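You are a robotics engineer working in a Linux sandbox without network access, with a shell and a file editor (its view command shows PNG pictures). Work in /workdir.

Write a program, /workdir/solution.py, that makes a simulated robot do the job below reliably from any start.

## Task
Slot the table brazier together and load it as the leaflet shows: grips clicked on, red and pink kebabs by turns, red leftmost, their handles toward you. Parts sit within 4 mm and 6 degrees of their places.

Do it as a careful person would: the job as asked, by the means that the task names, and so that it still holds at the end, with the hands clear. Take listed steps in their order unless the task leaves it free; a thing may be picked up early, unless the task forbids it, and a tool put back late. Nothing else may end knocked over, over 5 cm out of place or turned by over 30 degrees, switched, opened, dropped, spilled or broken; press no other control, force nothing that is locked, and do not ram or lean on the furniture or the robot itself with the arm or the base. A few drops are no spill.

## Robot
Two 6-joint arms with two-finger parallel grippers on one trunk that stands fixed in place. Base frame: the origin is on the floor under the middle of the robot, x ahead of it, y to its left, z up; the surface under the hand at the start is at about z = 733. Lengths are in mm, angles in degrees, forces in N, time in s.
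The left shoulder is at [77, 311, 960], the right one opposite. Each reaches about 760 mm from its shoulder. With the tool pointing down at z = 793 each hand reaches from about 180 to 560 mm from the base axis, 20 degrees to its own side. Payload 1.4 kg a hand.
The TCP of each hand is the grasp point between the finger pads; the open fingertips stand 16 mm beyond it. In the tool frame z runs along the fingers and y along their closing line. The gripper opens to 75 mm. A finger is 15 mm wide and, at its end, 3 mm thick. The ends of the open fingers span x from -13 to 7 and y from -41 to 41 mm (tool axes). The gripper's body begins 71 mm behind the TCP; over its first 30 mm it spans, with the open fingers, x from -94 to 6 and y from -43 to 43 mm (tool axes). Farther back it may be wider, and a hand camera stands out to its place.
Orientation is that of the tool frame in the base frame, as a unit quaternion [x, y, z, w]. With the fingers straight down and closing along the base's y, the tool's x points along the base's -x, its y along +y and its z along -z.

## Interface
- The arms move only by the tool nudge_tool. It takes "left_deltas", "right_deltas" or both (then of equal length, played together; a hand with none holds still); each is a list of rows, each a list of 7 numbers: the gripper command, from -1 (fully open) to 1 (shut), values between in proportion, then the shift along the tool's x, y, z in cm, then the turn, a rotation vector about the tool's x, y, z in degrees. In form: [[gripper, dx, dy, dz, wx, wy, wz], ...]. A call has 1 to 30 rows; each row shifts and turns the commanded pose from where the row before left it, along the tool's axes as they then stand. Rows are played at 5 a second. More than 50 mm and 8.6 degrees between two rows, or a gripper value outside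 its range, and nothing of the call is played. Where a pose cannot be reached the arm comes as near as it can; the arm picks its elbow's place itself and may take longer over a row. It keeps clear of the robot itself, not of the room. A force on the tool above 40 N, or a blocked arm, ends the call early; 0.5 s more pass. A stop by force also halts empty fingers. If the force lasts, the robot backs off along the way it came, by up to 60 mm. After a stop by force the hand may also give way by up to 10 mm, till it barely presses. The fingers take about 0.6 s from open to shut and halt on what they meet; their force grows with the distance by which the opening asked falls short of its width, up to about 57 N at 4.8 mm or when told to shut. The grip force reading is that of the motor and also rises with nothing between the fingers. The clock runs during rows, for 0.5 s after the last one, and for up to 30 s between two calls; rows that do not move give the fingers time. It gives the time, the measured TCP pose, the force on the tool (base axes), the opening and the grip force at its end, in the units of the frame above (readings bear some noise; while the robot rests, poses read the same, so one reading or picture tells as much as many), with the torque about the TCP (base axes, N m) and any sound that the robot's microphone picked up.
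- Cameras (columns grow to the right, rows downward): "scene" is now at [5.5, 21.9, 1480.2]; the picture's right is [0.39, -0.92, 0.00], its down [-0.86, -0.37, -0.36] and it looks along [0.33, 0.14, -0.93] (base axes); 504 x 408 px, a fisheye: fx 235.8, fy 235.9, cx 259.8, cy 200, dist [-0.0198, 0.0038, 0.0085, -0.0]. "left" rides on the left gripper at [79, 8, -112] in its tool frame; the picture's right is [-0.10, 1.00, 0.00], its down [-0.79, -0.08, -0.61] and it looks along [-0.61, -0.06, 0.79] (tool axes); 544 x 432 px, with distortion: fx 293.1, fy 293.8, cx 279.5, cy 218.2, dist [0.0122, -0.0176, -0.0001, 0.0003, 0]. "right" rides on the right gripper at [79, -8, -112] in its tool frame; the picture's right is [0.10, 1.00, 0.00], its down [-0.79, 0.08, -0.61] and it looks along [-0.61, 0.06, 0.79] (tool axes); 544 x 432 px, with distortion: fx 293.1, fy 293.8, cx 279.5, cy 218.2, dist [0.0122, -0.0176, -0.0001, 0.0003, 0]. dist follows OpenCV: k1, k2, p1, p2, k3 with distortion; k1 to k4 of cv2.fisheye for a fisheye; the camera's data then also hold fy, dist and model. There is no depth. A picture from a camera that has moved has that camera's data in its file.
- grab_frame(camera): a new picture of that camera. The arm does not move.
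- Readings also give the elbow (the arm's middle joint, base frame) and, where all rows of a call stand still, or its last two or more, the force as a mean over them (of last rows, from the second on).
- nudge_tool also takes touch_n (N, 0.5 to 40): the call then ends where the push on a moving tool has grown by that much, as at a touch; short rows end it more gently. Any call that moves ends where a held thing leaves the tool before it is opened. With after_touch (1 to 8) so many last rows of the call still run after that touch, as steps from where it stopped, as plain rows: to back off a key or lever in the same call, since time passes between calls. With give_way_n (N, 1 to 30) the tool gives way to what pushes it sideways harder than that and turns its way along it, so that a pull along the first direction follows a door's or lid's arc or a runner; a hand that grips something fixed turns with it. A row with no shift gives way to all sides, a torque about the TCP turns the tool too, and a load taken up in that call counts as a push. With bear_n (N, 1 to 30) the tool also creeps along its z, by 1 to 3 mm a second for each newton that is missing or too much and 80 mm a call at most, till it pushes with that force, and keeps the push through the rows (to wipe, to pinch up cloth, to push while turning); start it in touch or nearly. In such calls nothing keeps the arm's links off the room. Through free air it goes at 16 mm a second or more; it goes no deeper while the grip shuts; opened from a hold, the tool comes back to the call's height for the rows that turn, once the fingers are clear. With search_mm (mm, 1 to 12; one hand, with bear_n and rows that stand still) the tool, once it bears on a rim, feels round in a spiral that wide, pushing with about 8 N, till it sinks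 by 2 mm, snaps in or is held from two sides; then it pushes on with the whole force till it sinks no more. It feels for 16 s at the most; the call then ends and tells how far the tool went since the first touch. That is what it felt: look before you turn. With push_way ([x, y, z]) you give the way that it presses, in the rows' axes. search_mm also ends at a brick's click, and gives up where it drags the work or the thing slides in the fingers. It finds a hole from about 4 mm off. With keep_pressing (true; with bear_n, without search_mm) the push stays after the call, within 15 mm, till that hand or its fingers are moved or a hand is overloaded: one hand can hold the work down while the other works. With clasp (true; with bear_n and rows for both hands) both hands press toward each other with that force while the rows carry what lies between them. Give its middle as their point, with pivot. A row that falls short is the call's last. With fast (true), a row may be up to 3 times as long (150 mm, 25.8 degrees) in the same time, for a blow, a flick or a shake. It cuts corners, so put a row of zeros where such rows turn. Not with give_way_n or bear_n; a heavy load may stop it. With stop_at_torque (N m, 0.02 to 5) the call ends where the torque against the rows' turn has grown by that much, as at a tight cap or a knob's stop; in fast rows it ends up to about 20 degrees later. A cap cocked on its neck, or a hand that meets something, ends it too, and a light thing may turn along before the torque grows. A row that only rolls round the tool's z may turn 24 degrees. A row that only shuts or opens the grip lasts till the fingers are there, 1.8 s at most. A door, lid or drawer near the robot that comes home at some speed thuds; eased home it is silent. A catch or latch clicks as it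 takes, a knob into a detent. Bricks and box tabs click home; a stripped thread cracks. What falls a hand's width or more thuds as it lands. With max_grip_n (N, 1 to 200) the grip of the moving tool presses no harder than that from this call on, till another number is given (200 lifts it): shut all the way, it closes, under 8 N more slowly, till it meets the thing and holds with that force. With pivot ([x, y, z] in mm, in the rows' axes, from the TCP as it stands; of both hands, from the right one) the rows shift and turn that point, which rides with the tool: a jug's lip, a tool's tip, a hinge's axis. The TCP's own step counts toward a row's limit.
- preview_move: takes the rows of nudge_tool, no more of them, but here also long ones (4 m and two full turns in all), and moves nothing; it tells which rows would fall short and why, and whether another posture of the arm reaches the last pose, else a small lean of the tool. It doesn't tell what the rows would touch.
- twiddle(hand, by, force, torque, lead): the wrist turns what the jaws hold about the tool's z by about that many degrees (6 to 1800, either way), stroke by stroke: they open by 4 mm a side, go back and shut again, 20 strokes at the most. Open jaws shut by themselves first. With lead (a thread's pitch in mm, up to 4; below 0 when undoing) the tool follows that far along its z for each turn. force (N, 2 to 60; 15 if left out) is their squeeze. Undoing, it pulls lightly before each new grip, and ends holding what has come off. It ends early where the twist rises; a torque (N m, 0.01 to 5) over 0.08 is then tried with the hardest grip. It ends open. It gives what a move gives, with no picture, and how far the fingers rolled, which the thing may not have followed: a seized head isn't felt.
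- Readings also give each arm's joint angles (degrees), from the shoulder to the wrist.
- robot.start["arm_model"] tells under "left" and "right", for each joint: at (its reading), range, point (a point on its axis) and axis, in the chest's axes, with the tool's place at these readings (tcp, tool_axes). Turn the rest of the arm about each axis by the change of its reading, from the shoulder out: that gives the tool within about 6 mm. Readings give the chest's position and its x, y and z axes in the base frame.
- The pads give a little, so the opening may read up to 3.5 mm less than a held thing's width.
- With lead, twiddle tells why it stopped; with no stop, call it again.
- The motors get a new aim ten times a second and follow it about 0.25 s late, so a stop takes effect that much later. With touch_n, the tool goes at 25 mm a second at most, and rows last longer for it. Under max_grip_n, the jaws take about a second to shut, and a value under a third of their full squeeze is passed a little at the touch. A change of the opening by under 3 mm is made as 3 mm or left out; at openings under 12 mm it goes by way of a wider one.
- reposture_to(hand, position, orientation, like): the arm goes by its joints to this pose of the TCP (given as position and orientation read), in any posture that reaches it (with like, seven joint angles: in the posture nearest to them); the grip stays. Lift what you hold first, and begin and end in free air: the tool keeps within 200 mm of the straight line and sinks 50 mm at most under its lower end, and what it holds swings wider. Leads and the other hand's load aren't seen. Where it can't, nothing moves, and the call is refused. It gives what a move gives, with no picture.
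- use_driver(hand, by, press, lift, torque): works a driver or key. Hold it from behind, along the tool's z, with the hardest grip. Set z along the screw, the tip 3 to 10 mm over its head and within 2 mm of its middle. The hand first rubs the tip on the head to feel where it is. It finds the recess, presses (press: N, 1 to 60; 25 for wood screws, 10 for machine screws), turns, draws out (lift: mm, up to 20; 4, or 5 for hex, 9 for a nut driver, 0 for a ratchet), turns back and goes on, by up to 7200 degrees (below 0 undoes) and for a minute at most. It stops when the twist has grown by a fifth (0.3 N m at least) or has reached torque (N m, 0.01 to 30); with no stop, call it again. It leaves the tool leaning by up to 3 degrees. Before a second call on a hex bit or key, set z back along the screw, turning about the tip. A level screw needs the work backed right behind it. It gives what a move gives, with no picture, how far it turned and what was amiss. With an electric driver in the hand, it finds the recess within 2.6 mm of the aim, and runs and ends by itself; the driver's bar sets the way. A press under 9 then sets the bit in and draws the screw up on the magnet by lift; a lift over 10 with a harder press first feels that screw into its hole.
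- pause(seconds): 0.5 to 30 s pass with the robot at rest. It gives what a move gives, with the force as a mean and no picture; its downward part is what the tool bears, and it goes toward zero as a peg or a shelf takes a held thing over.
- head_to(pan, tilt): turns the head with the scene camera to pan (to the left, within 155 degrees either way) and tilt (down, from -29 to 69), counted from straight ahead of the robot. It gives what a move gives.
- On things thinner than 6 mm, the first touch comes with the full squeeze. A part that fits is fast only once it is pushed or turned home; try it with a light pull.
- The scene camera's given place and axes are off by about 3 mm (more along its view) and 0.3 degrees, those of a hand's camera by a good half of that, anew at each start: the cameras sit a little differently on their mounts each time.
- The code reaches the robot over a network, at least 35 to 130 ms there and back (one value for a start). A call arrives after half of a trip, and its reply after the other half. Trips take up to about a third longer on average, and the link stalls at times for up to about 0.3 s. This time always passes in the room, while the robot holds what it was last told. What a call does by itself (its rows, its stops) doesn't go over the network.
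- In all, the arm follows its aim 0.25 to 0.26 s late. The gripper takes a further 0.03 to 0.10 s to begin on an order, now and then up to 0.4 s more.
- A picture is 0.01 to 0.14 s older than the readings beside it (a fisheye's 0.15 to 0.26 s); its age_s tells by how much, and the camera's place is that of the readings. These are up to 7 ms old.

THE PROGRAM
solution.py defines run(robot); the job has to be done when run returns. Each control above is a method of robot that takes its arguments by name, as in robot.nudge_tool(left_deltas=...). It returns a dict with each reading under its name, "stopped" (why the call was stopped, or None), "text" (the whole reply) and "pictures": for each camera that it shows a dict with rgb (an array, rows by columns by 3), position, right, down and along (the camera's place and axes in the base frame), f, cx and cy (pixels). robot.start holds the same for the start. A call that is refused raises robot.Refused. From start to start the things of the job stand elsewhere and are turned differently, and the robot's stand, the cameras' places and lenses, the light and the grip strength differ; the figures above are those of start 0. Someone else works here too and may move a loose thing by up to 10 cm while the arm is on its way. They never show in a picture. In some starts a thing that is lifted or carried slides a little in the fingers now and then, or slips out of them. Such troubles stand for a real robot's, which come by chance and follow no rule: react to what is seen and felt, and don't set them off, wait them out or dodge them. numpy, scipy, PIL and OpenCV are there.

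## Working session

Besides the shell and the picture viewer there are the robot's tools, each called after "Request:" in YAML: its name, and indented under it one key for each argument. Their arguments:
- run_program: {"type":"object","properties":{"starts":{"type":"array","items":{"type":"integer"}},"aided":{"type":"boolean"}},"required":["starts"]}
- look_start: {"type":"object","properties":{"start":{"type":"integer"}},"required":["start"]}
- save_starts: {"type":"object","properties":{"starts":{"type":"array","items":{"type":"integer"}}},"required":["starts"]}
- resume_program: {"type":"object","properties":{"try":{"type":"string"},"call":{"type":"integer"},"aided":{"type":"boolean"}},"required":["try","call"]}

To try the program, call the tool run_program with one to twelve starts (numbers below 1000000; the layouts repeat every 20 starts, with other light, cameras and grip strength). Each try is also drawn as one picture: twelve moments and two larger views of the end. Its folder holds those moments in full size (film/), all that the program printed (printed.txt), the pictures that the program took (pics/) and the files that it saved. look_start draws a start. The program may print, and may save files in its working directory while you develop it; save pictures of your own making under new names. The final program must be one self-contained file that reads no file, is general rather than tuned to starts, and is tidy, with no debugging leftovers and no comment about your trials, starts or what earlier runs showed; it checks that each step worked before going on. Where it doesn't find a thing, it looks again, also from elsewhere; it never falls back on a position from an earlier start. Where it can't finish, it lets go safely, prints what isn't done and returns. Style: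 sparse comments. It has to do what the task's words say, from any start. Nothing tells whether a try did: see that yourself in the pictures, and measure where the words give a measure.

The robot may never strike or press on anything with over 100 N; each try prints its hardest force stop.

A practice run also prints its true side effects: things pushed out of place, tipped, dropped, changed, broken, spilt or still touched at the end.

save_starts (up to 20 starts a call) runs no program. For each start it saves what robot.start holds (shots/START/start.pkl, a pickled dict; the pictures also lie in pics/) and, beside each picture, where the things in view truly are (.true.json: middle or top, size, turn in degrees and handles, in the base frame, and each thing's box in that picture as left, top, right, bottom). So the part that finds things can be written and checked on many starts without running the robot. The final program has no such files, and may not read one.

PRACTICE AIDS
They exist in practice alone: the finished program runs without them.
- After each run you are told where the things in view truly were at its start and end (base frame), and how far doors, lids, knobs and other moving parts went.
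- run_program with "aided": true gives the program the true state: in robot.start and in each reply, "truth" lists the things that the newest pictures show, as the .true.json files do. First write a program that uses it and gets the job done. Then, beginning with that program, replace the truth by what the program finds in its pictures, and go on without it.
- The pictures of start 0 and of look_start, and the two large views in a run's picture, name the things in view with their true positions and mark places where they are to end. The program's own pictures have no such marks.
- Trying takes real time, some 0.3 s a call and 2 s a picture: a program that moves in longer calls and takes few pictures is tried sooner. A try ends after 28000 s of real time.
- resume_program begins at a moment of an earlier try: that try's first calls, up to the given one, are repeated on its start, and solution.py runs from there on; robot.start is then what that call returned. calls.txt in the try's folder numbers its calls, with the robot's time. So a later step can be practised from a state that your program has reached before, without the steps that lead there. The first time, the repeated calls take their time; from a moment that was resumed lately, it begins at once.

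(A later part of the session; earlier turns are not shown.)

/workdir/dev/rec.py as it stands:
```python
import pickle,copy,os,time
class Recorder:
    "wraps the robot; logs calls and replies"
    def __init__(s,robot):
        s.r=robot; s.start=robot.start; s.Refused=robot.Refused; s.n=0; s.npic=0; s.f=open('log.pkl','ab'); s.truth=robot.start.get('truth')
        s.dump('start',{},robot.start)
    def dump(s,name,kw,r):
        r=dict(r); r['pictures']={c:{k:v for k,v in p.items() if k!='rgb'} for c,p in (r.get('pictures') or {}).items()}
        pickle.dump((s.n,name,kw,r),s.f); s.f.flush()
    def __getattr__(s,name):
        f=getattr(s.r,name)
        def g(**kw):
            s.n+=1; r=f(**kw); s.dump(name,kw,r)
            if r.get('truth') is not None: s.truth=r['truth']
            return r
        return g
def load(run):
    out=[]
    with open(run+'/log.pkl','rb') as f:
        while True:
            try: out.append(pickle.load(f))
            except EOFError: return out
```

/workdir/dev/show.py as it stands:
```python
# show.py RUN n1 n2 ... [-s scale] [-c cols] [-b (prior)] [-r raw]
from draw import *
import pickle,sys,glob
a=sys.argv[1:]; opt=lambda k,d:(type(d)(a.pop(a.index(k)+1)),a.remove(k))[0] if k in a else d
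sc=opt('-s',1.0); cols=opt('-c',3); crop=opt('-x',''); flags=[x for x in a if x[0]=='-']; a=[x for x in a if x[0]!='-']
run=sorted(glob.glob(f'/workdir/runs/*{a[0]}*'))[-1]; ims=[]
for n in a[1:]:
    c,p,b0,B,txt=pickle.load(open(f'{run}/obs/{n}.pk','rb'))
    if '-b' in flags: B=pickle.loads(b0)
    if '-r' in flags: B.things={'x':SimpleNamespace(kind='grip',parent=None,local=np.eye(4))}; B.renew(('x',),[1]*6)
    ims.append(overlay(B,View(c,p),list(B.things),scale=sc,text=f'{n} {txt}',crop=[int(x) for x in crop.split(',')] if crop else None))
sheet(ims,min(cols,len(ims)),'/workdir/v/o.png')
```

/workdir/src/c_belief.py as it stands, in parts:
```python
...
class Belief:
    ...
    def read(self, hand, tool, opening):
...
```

Request:
run_program:
  starts: [37,29,20,38]
  aided: true

```text
start 37: the program ran to its end; ended at 703 s after 372 calls; force stops 6, the hardest at 44 N; side effects: none; picture: runs/040_start37/film.png
truly, at the start (base frame, mm): brazier base middle [491.0, 90.0, 747.0], turned -86.0 degrees; brazier end plate middle [586.0, 415.0, 768.0], turned 89.0 degrees; notched side plate middle [390.0, 430.0, 776.0], turned -90.0 degrees; brazier end plate middle [666.0, 442.0, 744.0], turned -91.0 degrees; notched side plate middle [445.0, 430.0, 776.0], turned -90.0 degrees; coal grate middle [283.0, 458.0, 749.0], turned 71.0 degrees; charcoal briquette middle [303.0, 169.0, 749.0], turned 125.0 degrees; charcoal briquette middle [253.0, 55.0, 749.0], turned 5.0 degrees; lamb cube kebab middle [447.0, -130.0, 751.0], turned -90.0 degrees; minced kebab middle [447.0, -224.0, 751.0], turned -90.0 degrees; lamb cube kebab middle [447.0, -177.0, 751.0], turned -90.0 degrees; minced kebab middle [448.0, -365.0, 751.0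], turned -90.0 degrees; lamb cube kebab middle [448.0, -318.0, 751.0], turned -90.0 degrees; minced kebab middle [448.0, -271.0, 751.0], turned -90.0 degrees; wooden carrying grip middle [240.0, -21.0, 739.0], turned 140.0 degrees; wooden carrying grip middle [241.0, -164.0, 739.0], turned 149.0 degrees
truly, at the end (base frame, mm): brazier base middle [496.0, 90.0, 747.0], turned -87.0 degrees; brazier end plate middle [503.0, -32.0, 803.0], turned 3.0 degrees; notched side plate middle [431.0, 86.0, 808.0], turned 93.0 degrees; brazier end plate middle [488.0, 211.0, 803.0], turned 3.0 degrees; notched side plate middle [445.0, 432.0, 776.0], turned -90.0 degrees; coal grate middle [283.0, 458.0, 749.0], turned 71.0 degrees; charcoal briquette middle [303.0, 169.0, 749.0], turned 125.0 degrees; charcoal briquette middle [253.0, 55.0, 749.0], turned 5.0 degrees; lamb cube kebab middle [447.0, -130.0, 751.0], turned -90.0 degrees; minced kebab middle [447.0, -224.0, 751.0], turned -90.0 degrees; lamb cube kebab middle [447.0, -177.0, 751.0], turned -90.0 degrees; minced kebab middle [448.0, -365.0, 751.0], turned -90.0 degrees; lamb cube kebab middle [448.0, -318.0, 751.0], turned -90.0 degrees; minced kebab middle [448.0, -271.0, 751.0], turned -90.0 degrees; wooden carrying grip middle [240.0, -21.0, 739.0], turned 140.0 degrees; wooden carrying grip middle [241.0, -164.0, 739.0], turned 149.0 degrees
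setback: lost sight of end_plate1
setback: no end_plate found
setback: no end_plate found
end_plate1 does not sit right
setback: missed side_plate2
setback: lost sight of side_plate2
setback: missed side_plate2
setback: missed side_plate2
setback: missed side_plate2
setback: missed side_plate2
setback: missed side_plate2
setback: missed side_plate2
not done: grate, side_plate2, red_kebab1, red_kebab2, red_kebab3, pink_kebab1, pink_kebab2, pink_kebab3, briquette1, briquette2, grip1, grip2

start 29: the program ran to its end; ended at 1088 s after 680 calls; force stops 0; side effects: none; picture: runs/040_start29/film.png
truly, at the start (base frame, mm): brazier base middle [524.0, 94.0, 747.0], turned 172.0 degrees; brazier end plate middle [550.0, 380.0, 801.0], turned -90.0 degrees; notched side plate middle [440.0, 380.0, 776.0], turned -90.0 degrees; brazier end plate middle [701.0, 368.0, 744.0], turned -15.0 degrees; notched side plate middle [495.0, 380.0, 776.0], turned -90.0 degrees; coal grate middle [313.0, 384.0, 749.0], turned -87.0 degrees; charcoal briquette middle [302.0, 96.0, 749.0], turned -4.0 degrees; charcoal briquette middle [398.0, -73.0, 749.0], turned -175.0 degrees; lamb cube kebab middle [500.0, -198.0, 751.0], turned -88.0 degrees; minced kebab middle [503.0, -292.0, 751.0], turned -88.0 degrees; lamb cube kebab middle [501.0, -245.0, 751.0], turned -88.0 degrees; minced kebab middle [507.0, -433.0, 751.0], turned -88.0 degrees; lamb cube kebab middle [506.0, -386.0, 751.0], turned -88.0 degrees; minced kebab middle [504.0, -339.0, 751.0], turned -88.0 degrees; wooden carrying grip middle [293.0, -184.0, 739.0], turned 33.0 degrees; wooden carrying grip middle [311.0, -321.0, 739.0], turned 110.0 degrees
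truly, at the end (base frame, mm): brazier base middle [493.0, 40.0, 747.0], turned -90.0 degrees; brazier end plate middle [492.0, 162.0, 803.0], turned -180.0 degrees; notched side plate middle [428.0, 40.0, 808.0], turned 90.0 degrees; brazier end plate middle [494.0, -82.0, 803.0], turned 0.0 degrees; notched side plate middle [558.0, 41.0, 808.0], turned -90.0 degrees; coal grate middle [494.0, 42.0, 791.0], turned -90.0 degrees; charcoal briquette middle [493.0, -27.0, 795.0], turned 90.0 degrees; charcoal briquette middle [493.0, 108.0, 795.0], turned -90.0 degrees; lamb cube kebab middle [458.0, 135.0, 839.0], turned -90.0 degrees; minced kebab middle [459.0, 97.0, 839.0], turned -90.0 degrees; lamb cube kebab middle [457.0, 59.0, 839.0], turned -90.0 degrees; minced kebab middle [457.0, -55.0, 839.0], turned -89.0 degrees; lamb cube kebab middle [458.0, -16.0, 839.0], turned -90.0 degrees; minced kebab middle [458.0, 21.0, 839.0], turned -90.0 degrees; wooden carrying grip middle [492.0, 162.0, 863.0], turned 180.0 degrees; wooden carrying grip middle [494.0, -82.0, 863.0], turned -178.0 degrees
setback: lost sight of briquette1
setback: missed side_plate2
setback: missed side_plate2
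setback: missed side_plate2
setback: missed side_plate2
setback: missed side_plate2
setback: missed side_plate2
setback: lost sight of grate
setback: lost sight of grate
setback: lost sight of grate
setback: lost sight of grate
the brazier is assembled and loaded

start 20: the program ran to its end; ended at 171 s after 91 calls; force stops 10, the hardest at 44 N; side effects: none; picture: runs/040_start20/film.png
truly, at the start (base frame, mm): brazier base middle [517.0, 103.0, 747.0], turned -98.0 degrees; brazier end plate middle [729.0, 313.0, 762.0], turned 85.0 degrees; notched side plate middle [440.0, 430.0, 776.0], turned -90.0 degrees; brazier end plate middle [605.0, 430.0, 801.0], turned -90.0 degrees; notched side plate middle [495.0, 430.0, 776.0], turned -90.0 degrees; coal grate middle [313.0, 433.0, 749.0], turned 81.0 degrees; charcoal briquette middle [309.0, 244.0, 749.0], turned 134.0 degrees; charcoal briquette middle [319.0, -65.0, 749.0], turned 107.0 degrees; lamb cube kebab middle [556.0, -162.0, 751.0], turned -100.0 degrees; minced kebab middle [539.0, -254.0, 751.0], turned -100.0 degrees; lamb cube kebab middle [547.0, -208.0, 751.0], turned -100.0 degrees; minced kebab middle [513.0, -393.0, 751.0], turned -100.0 degrees; lamb cube kebab middle [522.0, -347.0, 751.0], turned -100.0 degrees; minced kebab middle [530.0, -301.0, 751.0], turned -100.0 degrees; wooden carrying grip middle [314.0, -158.0, 739.0], turned 44.0 degrees; wooden carrying grip middle [311.0, -246.0, 739.0], turned 115.0 degrees
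truly, at the end (base frame, mm): brazier base middle [494.0, 80.0, 747.0], turned -88.0 degrees; brazier end plate middle [729.0, 313.0, 762.0], turned 85.0 degrees; notched side plate middle [440.0, 430.0, 776.0], turned -90.0 degrees; brazier end plate middle [325.0, 4.0, 744.0], turned 75.0 degrees; notched side plate middle [495.0, 430.0, 776.0], turned -90.0 degrees; coal grate middle [313.0, 433.0, 749.0], turned 81.0 degrees; charcoal briquette middle [309.0, 244.0, 749.0], turned 134.0 degrees; charcoal briquette middle [368.0, -118.0, 749.0], turned 95.0 degrees; lamb cube kebab middle [556.0, -162.0, 751.0], turned -100.0 degrees; minced kebab middle [539.0, -254.0, 751.0], turned -100.0 degrees; lamb cube kebab middle [547.0, -208.0, 751.0], turned -100.0 degrees; minced kebab middle [513.0, -393.0, 751.0], turned -100.0 degrees; lamb cube kebab middle [522.0, -347.0, 751.0], turned -100.0 degrees; minced kebab middle [530.0, -301.0, 751.0], turned -100.0 degrees; wooden carrying grip middle [311.0, -163.0, 739.0], turned 45.0 degrees; wooden carrying grip middle [311.0, -246.0, 739.0], turned 115.0 degrees
setback: end_plate2 did not come along
setback: the move was stopped
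setback: the move was stopped
setback: the move was stopped
setback: the move was stopped
setback: the move was stopped
setback: the move was stopped
setback: the move was stopped
not done: grate, side_plate1, side_plate2, red_kebab1, red_kebab2, red_kebab3, pink_kebab1, pink_kebab2, pink_kebab3, briquette1, briquette2, grip1, grip2, end_plate1, end_plate2

start 38: the program ran to its end; ended at 411 s after 231 calls; force stops 0; side effects: none; picture: runs/040_start38/film.png
truly, at the start (base frame, mm): brazier base middle [562.0, 18.0, 747.0], turned -91.0 degrees; brazier end plate middle [600.0, 330.0, 801.0], turned -90.0 degrees; notched side plate middle [490.0, 330.0, 776.0], turned -90.0 degrees; brazier end plate middle [717.0, 358.0, 753.0], turned -88.0 degrees; notched side plate middle [545.0, 330.0, 776.0], turned -90.0 degrees; coal grate middle [369.0, 251.0, 749.0], turned -95.0 degrees; charcoal briquette middle [370.0, 94.0, 749.0], turned 175.0 degrees; charcoal briquette middle [379.0, -13.0, 749.0], turned -48.0 degrees; lamb cube kebab middle [528.0, -222.0, 751.0], turned -95.0 degrees; minced kebab middle [520.0, -316.0, 751.0], turned -95.0 degrees; lamb cube kebab middle [524.0, -269.0, 751.0], turned -95.0 degrees; minced kebab middle [508.0, -457.0, 751.0], turned -95.0 degrees; lamb cube kebab middle [512.0, -410.0, 751.0], turned -95.0 degrees; minced kebab middle [516.0, -363.0, 751.0], turned -95.0 degrees; wooden carrying grip middle [319.0, -190.0, 739.0], turned 95.0 degrees; wooden carrying grip middle [328.0, -313.0, 746.0], turned -76.0 degrees
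truly, at the end (base frame, mm): brazier base middle [515.0, -5.0, 747.0], turned -77.0 degrees; brazier end plate middle [486.0, 113.0, 804.0], turned -167.0 degrees; notched side plate middle [490.0, 330.0, 776.0], turned -90.0 degrees; brazier end plate middle [788.0, 361.0, 744.0], turned -79.0 degrees; notched side plate middle [545.0, 330.0, 776.0], turned -90.0 degrees; coal grate middle [369.0, 251.0, 749.0], turned -95.0 degrees; charcoal briquette middle [352.0, -106.0, 749.0], turned 11.0 degrees; charcoal briquette middle [338.0, -8.0, 749.0], turned -43.0 degrees; lamb cube kebab middle [528.0, -222.0, 751.0], turned -95.0 degrees; minced kebab middle [520.0, -316.0, 751.0], turned -95.0 degrees; lamb cube kebab middle [524.0, -269.0, 751.0], turned -95.0 degrees; minced kebab middle [508.0, -457.0, 751.0], turned -95.0 degrees; lamb cube kebab middle [512.0, -410.0, 751.0], turned -95.0 degrees; minced kebab middle [516.0, -363.0, 751.0], turned -95.0 degrees; wooden carrying grip middle [319.0, -190.0, 739.0], turned 95.0 degrees; wooden carrying grip middle [328.0, -313.0, 746.0], turned -76.0 degrees
setback: missed end_plate1
setback: lost sight of end_plate1
setback: missed end_plate1
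setback: missed end_plate1
setback: missed end_plate1
setback: lost sight of end_plate1
setback: missed end_plate1
setback: out of reach
not done: grate, side_plate1, side_plate2, red_kebab1, red_kebab2, red_kebab3, pink_kebab1, pink_kebab2, pink_kebab3, briquette1, briquette2, grip1, grip2, end_plate1
```

```bash
cd /workdir; cat dev/lg.py; python3 dev/lg.py 040_start37 | cut -c1-170 | head -120
```

```text
import sys,re,glob
"lg.py RUN [from_call [to_call]] [-p]: compact dev.log"
a=[x for x in sys.argv[1:] if x[0]!='-']; P='-p' in sys.argv; S='-s' in sys.argv
lo=int(a[1]) if len(a)>1 else 0; hi=int(a[2]) if len(a)>2 else 1e9; n=0; tb=None
for l in open(glob.glob(f'/workdir/runs/{a[0]}*/dev.log')[0]):
    m=re.match(r'(?:CHECKPOINT |  \[)(\d+)',l)
    if m: n=int(m[1])
    if not lo<=n<=hi: continue
    l=l.rstrip()
    if 'Traceback' in l: tb=[]; continue
    if tb is not None:
        m=re.match(r'  File .*line (\d+), in (\S+)',l)
        if m: tb.append(m[2]+':'+m[1])
        elif l[:1] not in(' ',''): print('  !!',l,' '.join(tb[3:])); tb=None
        continue
    if not l: continue
    if l.startswith('CHECK'):
        w=l.split(); keep=[x for x in w[1:] if ':' not in x or float(x.split(':')[1].split('/')[0])>6 or float(x.split('/')[1])>4 or (x.count('/')==2 and 8<float(x.split('/')[2])<150)]
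        print('CK',' '.join(keep))
    elif l.startswith('  ['):
        if P: print(l)
    elif not S or l.split()[0] in('choose','end','pocket','slide','relay','check'): print(' ',re.sub(r'\s+',' ',l.replace('np.float64','')).replace('[ ','[').strip()[:170])
CK 0 clock 0 t=0
  fills
  end plates {'end_plate1': (0.15918542298477537), 'end_plate2': (0.1011671058674747)}
CK 40 clock 80 S1:7/0 S2:7/0 E1:17/78/97 E2:79/58/90 t=88
  fills grate:0.93 red_kebab1:0.46 red_kebab2:0.41 red_kebab3:0.38 pink_kebab1:0.73 pink_kebab2:0.73 pink_kebab3:0.74 briquette1:0.64 briquette2:0.43 grip1:0.67 grip2:0.6
  end plates {'end_plate1': (0.4178872800351697), 'end_plate2': (0.25296125436870043)}
  choose ('left', 'end_plate1') ledge [-2.8 19.9 32.1 84.5 12.1 11.1] 21.9
  !! f_motion.Lost: lost sight of end_plate1 fetch:303 pick:69 seize:56 confirm:20
  fills grate:0.92 red_kebab1:0.45 red_kebab2:0.42 red_kebab3:0.38 pink_kebab1:0.72 pink_kebab2:0.71 pink_kebab3:0.67 briquette1:0.66 briquette2:0.46 grip1:0.63 grip2:0.6
CK 63 clock 142 S1:7/0 S2:7/0 E2:38/2/41 t=142
  fills grate:0.93 red_kebab1:0.44 red_kebab2:0.43 red_kebab3:0.39 pink_kebab1:0.74 pink_kebab2:0.73 pink_kebab3:0.72 briquette1:0.67 briquette2:0.46 grip1:0.63 grip2:0.6
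  end plates {'end_plate1': (0.1915744872900291), 'end_plate2': (0.1204800134954313)}
  !! f_motion.Setback: no end_plate found fetch:300
  fills grate:0.95 red_kebab1:0.46 red_kebab2:0.41 red_kebab3:0.40 pink_kebab1:0.73 pink_kebab2:0.72 pink_kebab3:0.72 briquette1:0.64 briquette2:0.47 grip1:0.58 grip2:0.4
CK 80 clock 183 S1:7/0 S2:7/0 E1:20/81/96 E2:56/86/91 t=182
  fills grate:0.92 red_kebab1:0.45 red_kebab2:0.40 red_kebab3:0.39 pink_kebab1:0.73 pink_kebab2:0.73 pink_kebab3:0.72 briquette1:0.66 briquette2:0.47 grip1:0.65 grip2:0.6
  end plates {'end_plate1': (0.20443129296747067), 'end_plate2': (0.1427662866393287)}
  !! f_motion.Setback: no end_plate found fetch:300
  fills grate:0.93 red_kebab1:0.47 red_kebab2:0.41 red_kebab3:0.38 pink_kebab1:0.72 pink_kebab2:0.73 pink_kebab3:0.72 briquette1:0.67 briquette2:0.49 grip1:0.63 grip2:0.5
CK 95 clock 215 B:7/0 G:7/0 S1:7/0 S2:7/0 Q1:7/0 E1:7/0/1 E2:62/14/63 t=216
  fills grate:0.93 red_kebab1:0.44 red_kebab2:0.40 red_kebab3:0.37 pink_kebab1:0.73 pink_kebab2:0.73 pink_kebab3:0.72 briquette1:0.66 briquette2:0.48 grip1:0.64 grip2:0.5
  end plates {'end_plate1': (0.5174510904679437), 'end_plate2': (0.2861493764003965)}
  choose ('left', 'end_plate1') ledge [0. 22.4 25.6 60. 0. 0. ] 26.1
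  at grasp [-0. 3.2 11.9]
  closed 5.5 [-4.3 -2.9 3.6 -0.1 -1.9 0.3]
  in hand 4.4 [-2. 0.6 7.7 -0.1 -1.2 -0.2]
CK 115 clock 266 B:7/0 G:7/0 S1:7/0 S2:7/0 Q1:7/0 E1:14/1/142 E2:26/4/51 t=264
  put end_plate1 left ('end_plate', 0) [inf inf]
  taking [0.2 0.3 -0.1]
  closed 3.0 [0.3 -0.5 -0.3 -0.2 -0. -0.2]
CK 130 clock 293 B:7/1 G:7/0 S1:7/0 S2:7/0 E1:6/1/131 E2:10/1/3 t=294
  put end_plate1 right ('end_plate', 0) [inf inf]
  taking [1.3 -1.4 0.8]
  closed 3.0 [1.5 -0.3 -0.7 0. 0.2 0.3]
CK 145 clock 320 B:7/1 G:7/0 S1:7/0 S2:7/0 E2:10/1/3 t=325
  put end_plate1 left ('end_plate', 0) [1.8 inf]
  blind [1.6 0.9 28.4 0.2 -0.2 0.1]
  mouth [0.9 0.9 29. 0. -0.1 0.2] [0.3 0.2 0.2 0.1 0.1 0.1]
  dip (0, 0) [-1.2 -0.5 11.2 -0.2 0.3 -0.1] [0.9 0.2 1.1]
  down [-6.6 -1.2 4.4 -1. 1.5 -0.6] [4.6 0.4 6.2]
  placed [-6.7 0.3 -1.1 -0.6 0.3 -0.8]
CK 161 E1 clock 344 B:9/2 G:7/0 S1:7/0 S2:7/0 E1:7/1/1 E2:9/1/3 t=352
  choose ('left', 'end_plate1') flat [1.4 0. 103.9 179.3 0. -15.7] 0.9
  at grasp [0. 0.6 -1. ]
  closed 3.0 [-0.3 -0.3 -1.1 -0. -0.2 -0.1]
  in hand 3.0 [-0.7 0. -1.1 -0.2 0.4 -0. ]
CK 172 clock 362 B:9/2 G:7/0 S1:7/0 S2:7/0 E1:7/0/1 E2:9/1/3 t=366
  put end_plate1 left ('end_plate', 0) [0.4 inf]
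  blind [-0.4 0. 26.8 -0. -0.2 0.1]
  mouth [-1.7 -0. 26.9 -0. 0.8 0.2] [0.7 0.3 0.7 0.2 0.4 0.2]
  dip (0, 0) [-0.1 -0.5 9.1 -0.3 0.2 0.2] [-0.1 0. -0.9]
  down [0.5 -0.3 -2.4 -0.2 0.2 0.2] [-0.8 0. 0.6]
  placed [0.5 0. -0.6 0. -0. 0. ]
CK 187 E1 clock 381 B:7/0 G:7/0 S1:7/0 S2:7/0 E1:7/0/0 E2:9/1/3 t=386
  fills grate:0.94 red_kebab1:0.45 red_kebab2:0.40 red_kebab3:0.38 pink_kebab1:0.73 pink_kebab2:0.71 pink_kebab3:0.71 briquette1:0.66 briquette2:0.47 grip1:0.64 grip2:0.6
  end plates {'end_plate2': (0.6127844691302803)}
  choose ('left', 'end_plate2') ledge [-3.9 22.8 26.8 64.6 13.4 8.5] 12.6
  at grasp [0.7 1.2 2. ]
  closed 4.8 [-2.8 9.4 -1.7 -2.4 -1. -0.5]
  in hand 4.8 [-2.3 0.5 1.9 -1.3 -3.1 -0.4]
CK 214 E1 clock 430 B:7/0 G:7/0 S1:7/0 S2:7/0 E1:8/0/0 E2:8/0/2 t=425
  put end_plate2 left ('end_plate', 1) [inf inf]
  taking [1. -0.5 0.7]
  closed 3.0 [1.2 -0.2 -0.3 0.3 0. 0. ]
CK 230 E1 clock 458 B:7/0 G:7/0 S1:7/0 S2:7/0 E1:7/0/0 t=455
  put end_plate2 right ('end_plate', 1) [inf 0.9]
  blind [1.1 -0. 28.3 0. -0.2 0.1]
  mouth [0.4 0.4 29.1 0. 0. 0.2] [0.5 0.3 0.5 0.1 0.2 0.1]
  dip (0, 0) [-0.7 0.2 8.6 -0.2 0.1 0.1] [-0.7 0.5 -1.3]
  down [-0.7 0.6 -1.1 -0.1 -0.2 0.1] [-1. 0.7 1.9]
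  placed [-0.6 -0.1 -0.5 0.2 0. 0. ]
CK 246 E2 clock 480 B:7/0 G:7/0 S1:7/0 S2:7/0 E1:7/0/0 t=480
  choose ('left', 'side_plate1') flat [0.9 0. 60.9 179.4 0. -14.1] 1.0
  at grasp [0.7 1.2 1.3]
  closed 3.0 [0.7 0.3 0.1 0.4 -0.1 0.2]
  in hand 3.0 [0.8 -0.1 0.1 0.3 -0.3 -0. ]
CK 257 E2 clock 498 B:7/0 G:7/0 S1:8/1 S2:7/0 E1:7/0/0 t=495
  put side_plate1 left ('side_plate', 0) [0.7 inf]
  blind [0.2 -0.2 73.2 -0. 0. -0.2]
  mouth [1.3 -0.1 73.7 0.2 -0.4 -0.3] [0.4 0.3 0.5 0.2 0.2 0.1]
  dip (0, 0) [-0.1 -1. 54.5 -0.2 0.2 0. ] [0.6 0.2 -0.6]
  down [1.3 0.9 -0.5 0.3 -0.2 0.1] [-0.9 1.2 2.7]
  placed [0.4 0.2 0.3 -0. 0. 0. ]
CK 274 S1 clock 525 B:7/0 G:7/0 S1:7/0 S2:7/0 E1:7/0/0 E2:7/0/0 t=534
  choose ('left', 'side_plate2') flat [-34.5 0. 59.9 -0. -144. -0. ] 4.3
  at grasp [-0. 0. 0.]
  !! f_motion.Setback: missed side_plate2 fetch:303 pick:69 seize:65
  fills grate:0.92 red_kebab1:0.43 red_kebab2:0.41 red_kebab3:0.38 pink_kebab1:0.74 pink_kebab2:0.73 pink_kebab3:0.71 briquette1:0.69 briquette2:0.48 grip1:0.65 grip2:0.5
CK 288 S1 clock 549 B:7/0 G:7/0 S1:7/0 S2:9/0 E1:7/0/0 E2:7/0/0 t=551
  choose ('left', 'side_plate2') flat [-34.5 0. 59.9 -0. -144. -0. ] 4.5
  !! f_motion.Lost: lost sight of side_plate2 fetch:303 pick:69 seize:56 confirm:20
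  fills grate:0.92 red_kebab1:0.45 red_kebab2:0.42 red_kebab3:0.40 pink_kebab1:0.74 pink_kebab2:0.71 pink_kebab3:0.70 briquette1:0.70 briquette2:0.49 grip1:0.65 grip2:0.6
CK 296 S1 clock 567 B:7/0 G:7/0 S1:7/0 S2:8/0 E1:7/0/0 E2:7/0/0 t=564
  choose ('left', 'side_plate2') flat [-34.5 0. 59.9 -0. -144. -0. ] 5.2
  at grasp [0. 0. 0.]
  !! f_motion.Setback: missed side_plate2 fetch:303 pick:69 seize:65
  fills grate:0.93 red_kebab1:0.44 red_kebab2:0.42 red_kebab3:0.39 pink_kebab1:0.74 pink_kebab2:0.72 pink_kebab3:0.72 briquette1:0.68 briquette2:0.49 grip1:0.66 grip2:0.5
CK 309 S1 clock 588 B:7/0 G:7/0 S1:7/0 S2:7/0 E1:7/0/0 E2:7/0/0 t=580
  choose ('left', 'side_plate2') flat [-34.5 0. 59.9 -0. -144. -0. ] 4.5
  at grasp [-0.1 -1.7 6.4]
  !! f_motion.Setback: missed side_plate2 fetch:303 pick:69 seize:65
  fills grate:0.92 red_kebab1:0.45 red_kebab2:0.42 red_kebab3:0.38 pink_kebab1:0.73 pink_kebab2:0.70 pink_kebab3:0.74 briquette1:0.69 briquette2:0.48 grip1:0.67 grip2:0.6
CK 323 S1 clock 614 B:7/0 G:7/0 S1:7/0 S2:9/0 E1:7/0/0 E2:7/0/0 t=598
  choose ('left', 'side_plate2') flat [-34.5 0. 59.9 -0. -144. -0. ] 5.0
  at grasp [-0. 0. -0.]
  !! f_motion.Setback: missed side_plate2 fetch:303 pick:69 seize:65
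  fills grate:0.94 red_kebab1:0.43 red_kebab2:0.44 red_kebab3:0.37 pink_kebab1:0.75 pink_kebab2:0.73 pink_kebab3:0.70 briquette1:0.67 briquette2:0.49 grip1:0.67 grip2:0.6
CK 336 S1 clock 636 B:7/0 G:7/0 S1:7/0 S2:9/0 E1:7/0/0 E2:7/0/0 t=615
  choose ('left', 'side_plate2') flat [-34.5 0. 59.9 -0. -144. -0. ] 6.7
  at grasp [0. 0. 0.]
  !! f_motion.Setback: missed side_plate2 fetch:303 pick:69 seize:65
  fills grate:0.94 red_kebab1:0.44 red_kebab2:0.43 red_kebab3:0.39 pink_kebab1:0.71 pink_kebab2:0.69 pink_kebab3:0.69 briquette1:0.68 briquette2:0.50 grip1:0.65 grip2:0.5
CK 349 S1 clock 659 B:7/0 G:7/0 S1:7/0 S2:9/0 E1:7/0/0 E2:7/0/0 t=631
  choose ('left', 'side_plate2') flat [-34.5 0. 59.9 -0. -144. -0. ] 5.2
  at grasp [0. 0. -0.]
  !! f_motion.Setback: missed side_plate2 fetch:303 pick:69 seize:65
  fills grate:0.94 red_kebab1:0.44 red_kebab2:0.42 red_kebab3:0.39 pink_kebab1:0.74 pink_kebab2:0.73 pink_kebab3:0.72 briquette1:0.68 briquette2:0.50 grip1:0.64 grip2:0.5
CK 362 S1 clock 682 B:7/0 G:7/0 S1:7/0 S2:9/0 E1:7/0/0 E2:7/0/0 t=648
  choose ('left', 'side_plate2') flat [-34.5 0. 59.9 -0. -144. -0. ] 6.5
  at grasp [0. 0. 0.]
```

```bash
cd /workdir/dev; cat > calls.py <<'E'
import sys,glob,numpy as np
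from rec import load
np.set_printoptions(precision=1,suppress=True,linewidth=170)
"calls.py RUN from to [-t]"
a=[x for x in sys.argv[1:] if x[0]!='-']
for n,name,kw,r in load(glob.glob(f'/workdir/runs/{a[0]}*')[0]):
    if int(a[1])<=n<=int(a[2]):
        if name=='grab_frame': print(n,'pic',kw['camera']); continue
        hs=[h for h in('left','right') if h+'_deltas' in kw]
        if not hs: print(n,name,kw); continue
        h=hs[0]; d=np.array(kw[h+'_deltas'])
        print(n,h[0],len(d),f"g{d[-1,0]:.2f}",np.array(r[h+'_position']),'F',np.array(r[h+'_wrist_force']),'w',r[h+'_grip_width'],r.get('heard') or '',(r['stopped'] or '')[:150], r['text'][:260] if '-t' in sys.argv else '')
E
python3 calls.py 040_start37 275 284; python3 lg.py 040_start37 274 300 -p | grep "\[2"; python3 show.py 040_start37 278 293 -s 1.3
```

```text
275 r 16 g0.36 [ 166.2 -392.3 1004.6] F [-0.1  0.4 -1.1] w 23.7   
276 l 1 g0.41 [437.   93.1 886.9] F [ 0.   0.  -1.1] w 21.8   
277 l 13 g0.41 [447.5 463.  841.6] F [ 0.3 -0.7  1.8] w 21.8   
278 pic left
279 l 2 g0.41 [450.6 463.1 843.7] F [-4.6  0.2  0.7] w 21.8   
280 l 6 g0.41 [452.4 462.7 817.6] F [-1.3 -1.2 12.2] w 21.8   
281 l 2 g0.41 [452.3 461.4 814.5] F [-1.6 -3.5 17.4] w 21.8   
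282 l 2 g0.41 [452.8 460.8 813.8] F [-1.9 -5.6 20.5] w 21.8   
283 l 2 g0.41 [452.3 461.6 813.4] F [ 1.2 -7.7 23.4] w 21.8   
284 l 3 g0.41 [455.9 460.4 814. ] F [ 1.6 -1.4 15.2] w 21.8  stopped in row 3 (left hand): the force on the tool passed its limit at 44 N (the readings are from after the stop); the commanded pose is now the mea 
  [274] R r1:19/88/0.3 E1:17/96/1.9 B:14/98/0.6 S1*:55/88/0.8
  [278] L G:146/59/1.9 S2*:45/97/2.8
  [291] L G:144/59/1.3 S2*:48/28/3.2
  [296] L S2:64/53/3.0 E1:33/72/0.6 B:16/96/0.7
  [299] L G:138/57/1.3 S2*:31/100/1.8Traceback (most recent call last):
  File "/workdir/dev/show.py", line 8, in <module>
    c,p,b0,B,txt=pickle.load(open(f'{run}/obs/{n}.pk','rb'))
                             ~~~~^^^^^^^^^^^^^^^^^^^^^^^^^^
FileNotFoundError: [Errno 2] No such file or directory: '/workdir/runs/040_start37/obs/293.pk'
```

View /workdir/runs/040_start37/film.png

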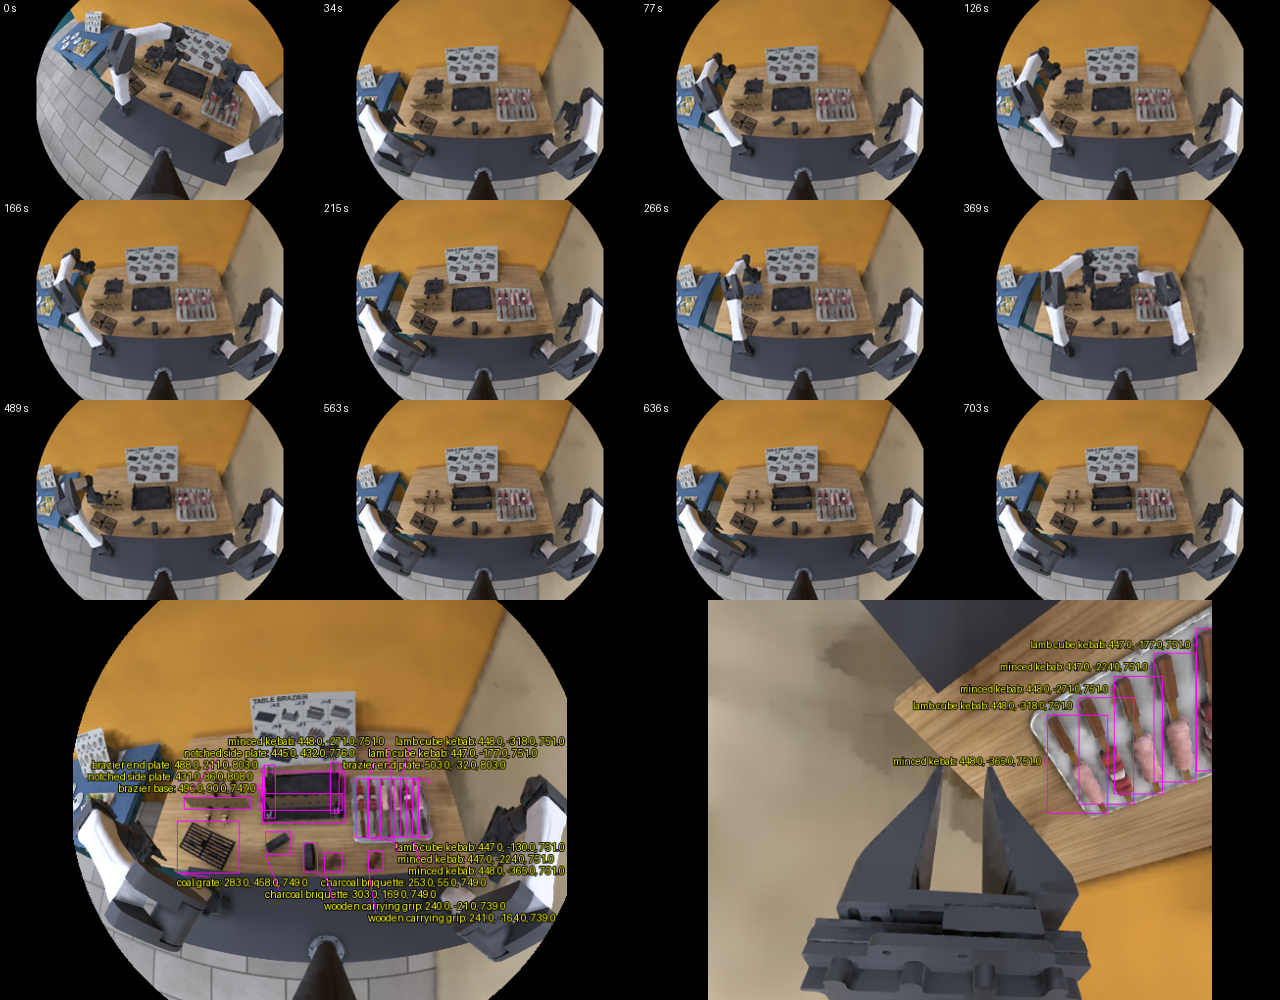

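```bash
cd /workdir/dev; python3 show.py 040_start37 278 291 -s 1.3
```

```text
(no output)
```

View /workdir/v/o.png

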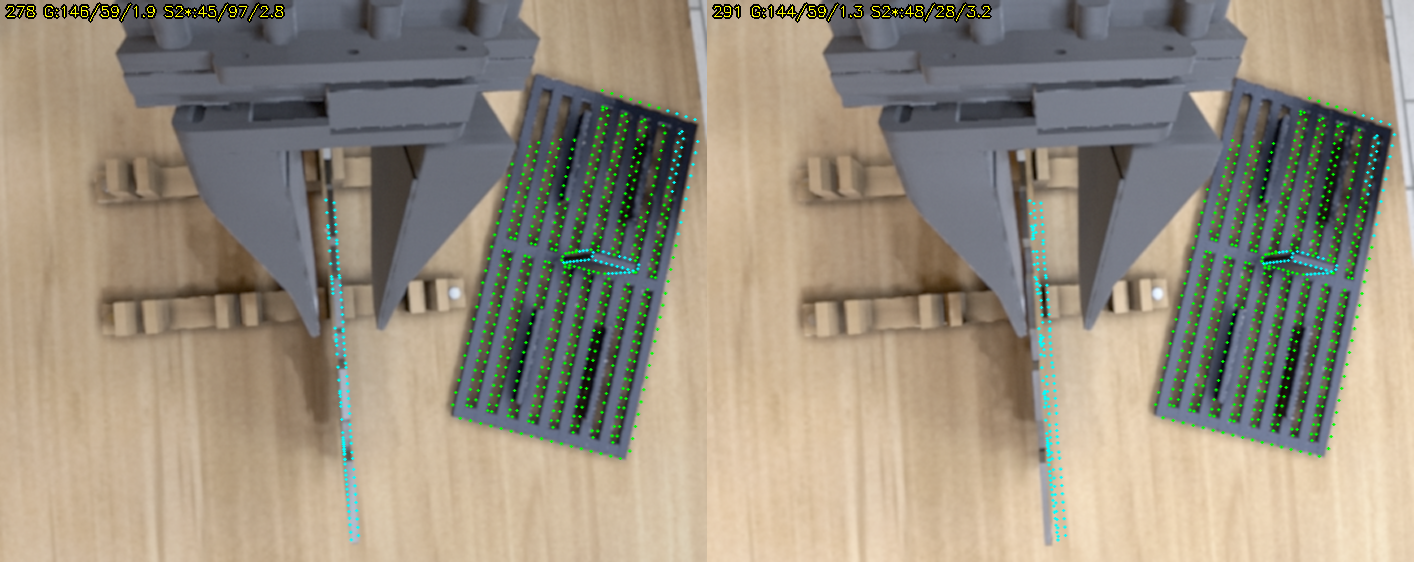

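```bash
cd /workdir/dev; sed -i "s/    elif not S or/    elif l.split()[0]=='fills': pass\n    elif not S or/" lg.py; python3 - <<'E'
s=open('lg.py').read()
s=s.replace("float(x.split(':')[1].split('/')[0])>6","float(x.split(':')[1].split('/')[0])>10")
open('lg.py','w').write(s)
E
python3 lg.py 040_start20 | cut -c1-170 | head -30;  python3 lg.py 040_start38 | cut -c1-170 | head -70
```

```text
CK 0 clock 0 t=0
  end plates {'end_plate1': (0.5997334165492122), 'end_plate2': (0.6805205720588962)}
CK 40 clock 88 t=86
  slide [499. 78.1] -87.36897834654788 [27. 36. 45. 32.] [2.3]
  at grasp [0.4 -1. -0.5]
  closed 2.8 [0.5 0.5 -0.7 -0.1 0.2 0.1]
  slid [0.4 -0.6 -0.6 -0.2 0.2 -0.6] [-0.1 -0.3 0.3 -0.5 -2.1 -1.4]
CK 55 clock 112 t=108
  choose ('left', 'end_plate2') askew [-3.9 1.4 123.8 3.5 149.5 -13.1] 7.3
  at grasp [-0.3 -0.9 -1.2]
  closed 3.4 [-2. -9.4 -0.1 2.4 -0.2 1.1]
  !! f_motion.Setback: end_plate2 did not come along fetch:303 pick:72
  !! f_motion.Setback: the move was stopped park:269 travel:257
  !! f_motion.Setback: the move was stopped park:269 travel:257
  !! f_motion.Setback: the move was stopped park:269 travel:257
  !! f_motion.Setback: the move was stopped park:269 travel:257
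  !! f_motion.Setback: the move was stopped park:269 travel:257
  !! f_motion.Setback: the move was stopped park:269 travel:257
  !! f_motion.Setback: the move was stopped park:269 travel:257
CK 91 end t=166
CK 0 clock 0 t=0
  end plates {'end_plate1': (0.5647425550616781), 'end_plate2': (0.7266026827211182)}
CK 40 clock 86 t=85
  slide [522.7 -3.2] 103.89937121261607 [22. 30. 28. 18. 13. 12. 11. 11. 10.] [2.7]
  at grasp [-0.9 -0.6 -0.9]
  closed 35.3 [-0.2 0.3 -1. 0.2 0. 0.3]
  in hand 35.3 [0.2 0.1 -1.2 -0.2 -0.3 0.1]
CK 49 clock 109 t=103
  put briquette1 right ('briquette', 0) [inf inf]
  relay [350.7 -81.6 748.7 -0.2 -0. -60.5] [40.2 40.2 40.2 40.2 40.2 40.2 40.2 40.2] 40.19198818837035
CK 57 clock 122 t=118
  slide [522.6 -3.3] 103.90457045419053 [22. 30. 28. 18. 12. 12. 11. 10. 8.] [2.7]
  at grasp [0.2 0.3 -0. ]
  closed 35.3 [0.6 -0.3 -0.6 0.2 -0. -0.2]
  in hand 35.3 [0.5 0.1 -0.9 0.2 -0.1 -0.1]
CK 68 clock 141 t=133
  put briquette2 left ('briquette', 0) [inf inf]
  relay [323. 465.2 748.7 -0.3 0.4 -81.3] [40.2 40.2 40.2 40.2 40.2 40.2 40.2 40.2] 40.16509638674067
CK 76 clock 157 t=151
  slide [522.4 -3.4] 103.88521858874324 [22. 30. 25. 12. 12. 11. 10. 8.] [2.7]
  at grasp [-0.3 0.7 -0.1]
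  closed 2.8 [-0.6 0.1 -0.2 0.1 -0.3 0. ]
  slid [0.7 2.3 -1. 0.4 -0.5 -0.7] [-0.1 0.2 0.2 3.9 -0.7 0. ]
CK 100 clock 187 t=182
  choose ('left', 'end_plate2') askew [2. -2.3 124.4 -161.7 3.2 21.3] 7.8
  at grasp [-0.5 0.7 -0.7]
  closed 5.3 [-0.2 -8.7 1. 2.4 -0.2 1. ]
  in hand 2.5 [-0.9 -0.2 7.6 -1.2 2.2 0.8]
CK 109 clock 202 t=195
  put end_plate2 left ('end_plate', 0) [0.5 inf]
  blind [0.4 0. 28.1 -0.1 0.1 -0. ]
  mouth [-0.5 0. 27.8 -0. 2.7 0.2] [0.7 0.3 0.7 0.2 0.3 0.2]
  dip (0, 0) [0.2 -0.9 9.8 -0.3 -0. -0. ] [-0.2 0.2 -0.2]
  down [-1.2 -0.8 -0.6 -0.3 0.2 0.1] [0.6 0.4 2.4]
  placed [0.3 -0.2 0. -0. -0.1 -0.1]
CK 125 E2 clock 224 t=220
  choose ('left', 'end_plate1') ledge [5.9 23.7 50. 139. -6.7 -18.3] 20.4
  at grasp [2.5 -0.5 4.8]
  closed 0.0 [-0.2 2.9 -7. -0.6 -0.5 0.2]
  !! f_motion.Setback: missed end_plate1 fetch:303 pick:69 seize:65
CK 138 E2 clock 247 E1:10/4/12 t=236
  choose ('left', 'end_plate1') ledge [5.9 23.7 50. 139. -6.7 -18.3] 20.6
  !! f_motion.Lost: lost sight of end_plate1 fetch:303 pick:69 seize:56 confirm:20
CK 146 E2 clock 263 t=248
  choose ('left', 'end_plate1') ledge [-5.2 23.3 46.8 -8.4 153.3 -63.5] 18.6
  at grasp [1.2 0.7 3.4]
  closed 0.0 [-0.2 -10.3 -4.9 2. -0.5 -0.6]
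  !! f_motion.Setback: missed end_plate1 fetch:303 pick:69 seize:65
CK 157 E2 clock 282 t=262
  choose ('left', 'end_plate1') ledge [5.2 23.3 46.8 134.1 -7.3 -17.6] 18.8
  at grasp [3.1 0.3 5.6]
  closed 0.0 [0.8 10. -4.9 -1.6 -0.3 0.6]
  !! f_motion.Setback: missed end_plate1 fetch:303 pick:69 seize:65
CK 171 E2 clock 303 t=277
  choose ('left', 'end_plate1') ledge [0. 23. 49.1 0. 169.1 -61.6] 20.5
  at grasp [4.2 2. 8.4]
  closed 0.0 [-1.3 -0.5 -8.2 0.5 -0.4 -0.8]
  !! f_motion.Setback: missed end_plate1 fetch:303 pick:69 seize:65
CK 186 E2 clock 327 E1:14/3/4 t=294
  choose ('left', 'end_plate1') ledge [5.9 23.7 50. 139. -6.7 -18.3] 21.0
  !! f_motion.Lost: lost sight of end_plate1 fetch:303 pick:69 seize:56 confirm:20
CK 197 E2 clock 349 t=309
  end plates {'end_plate1': (0.6067054389681629)}
  choose ('left', 'end_plate1') ledge [6.4 23.3 52.7 143.9 -6. -19. ] 25.8
  at grasp [3.7 -1. 8.2]
  closed 0.0 [-0.4 3.9 -9. -0.5 -0.2 0.3]
  !! f_motion.Setback: missed end_plate1 fetch:303 pick:69 seize:65
CK 223 E2 clock 395 E1:9/6/6 t=346
  choose ('left', 'end_plate1') ledge [6.4 23.3 52.7 143.9 -6. -19. ] 27.5
  !! f_motion.Setback: out of reach fetch:303 pick:69 seize:61 glide:278
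```

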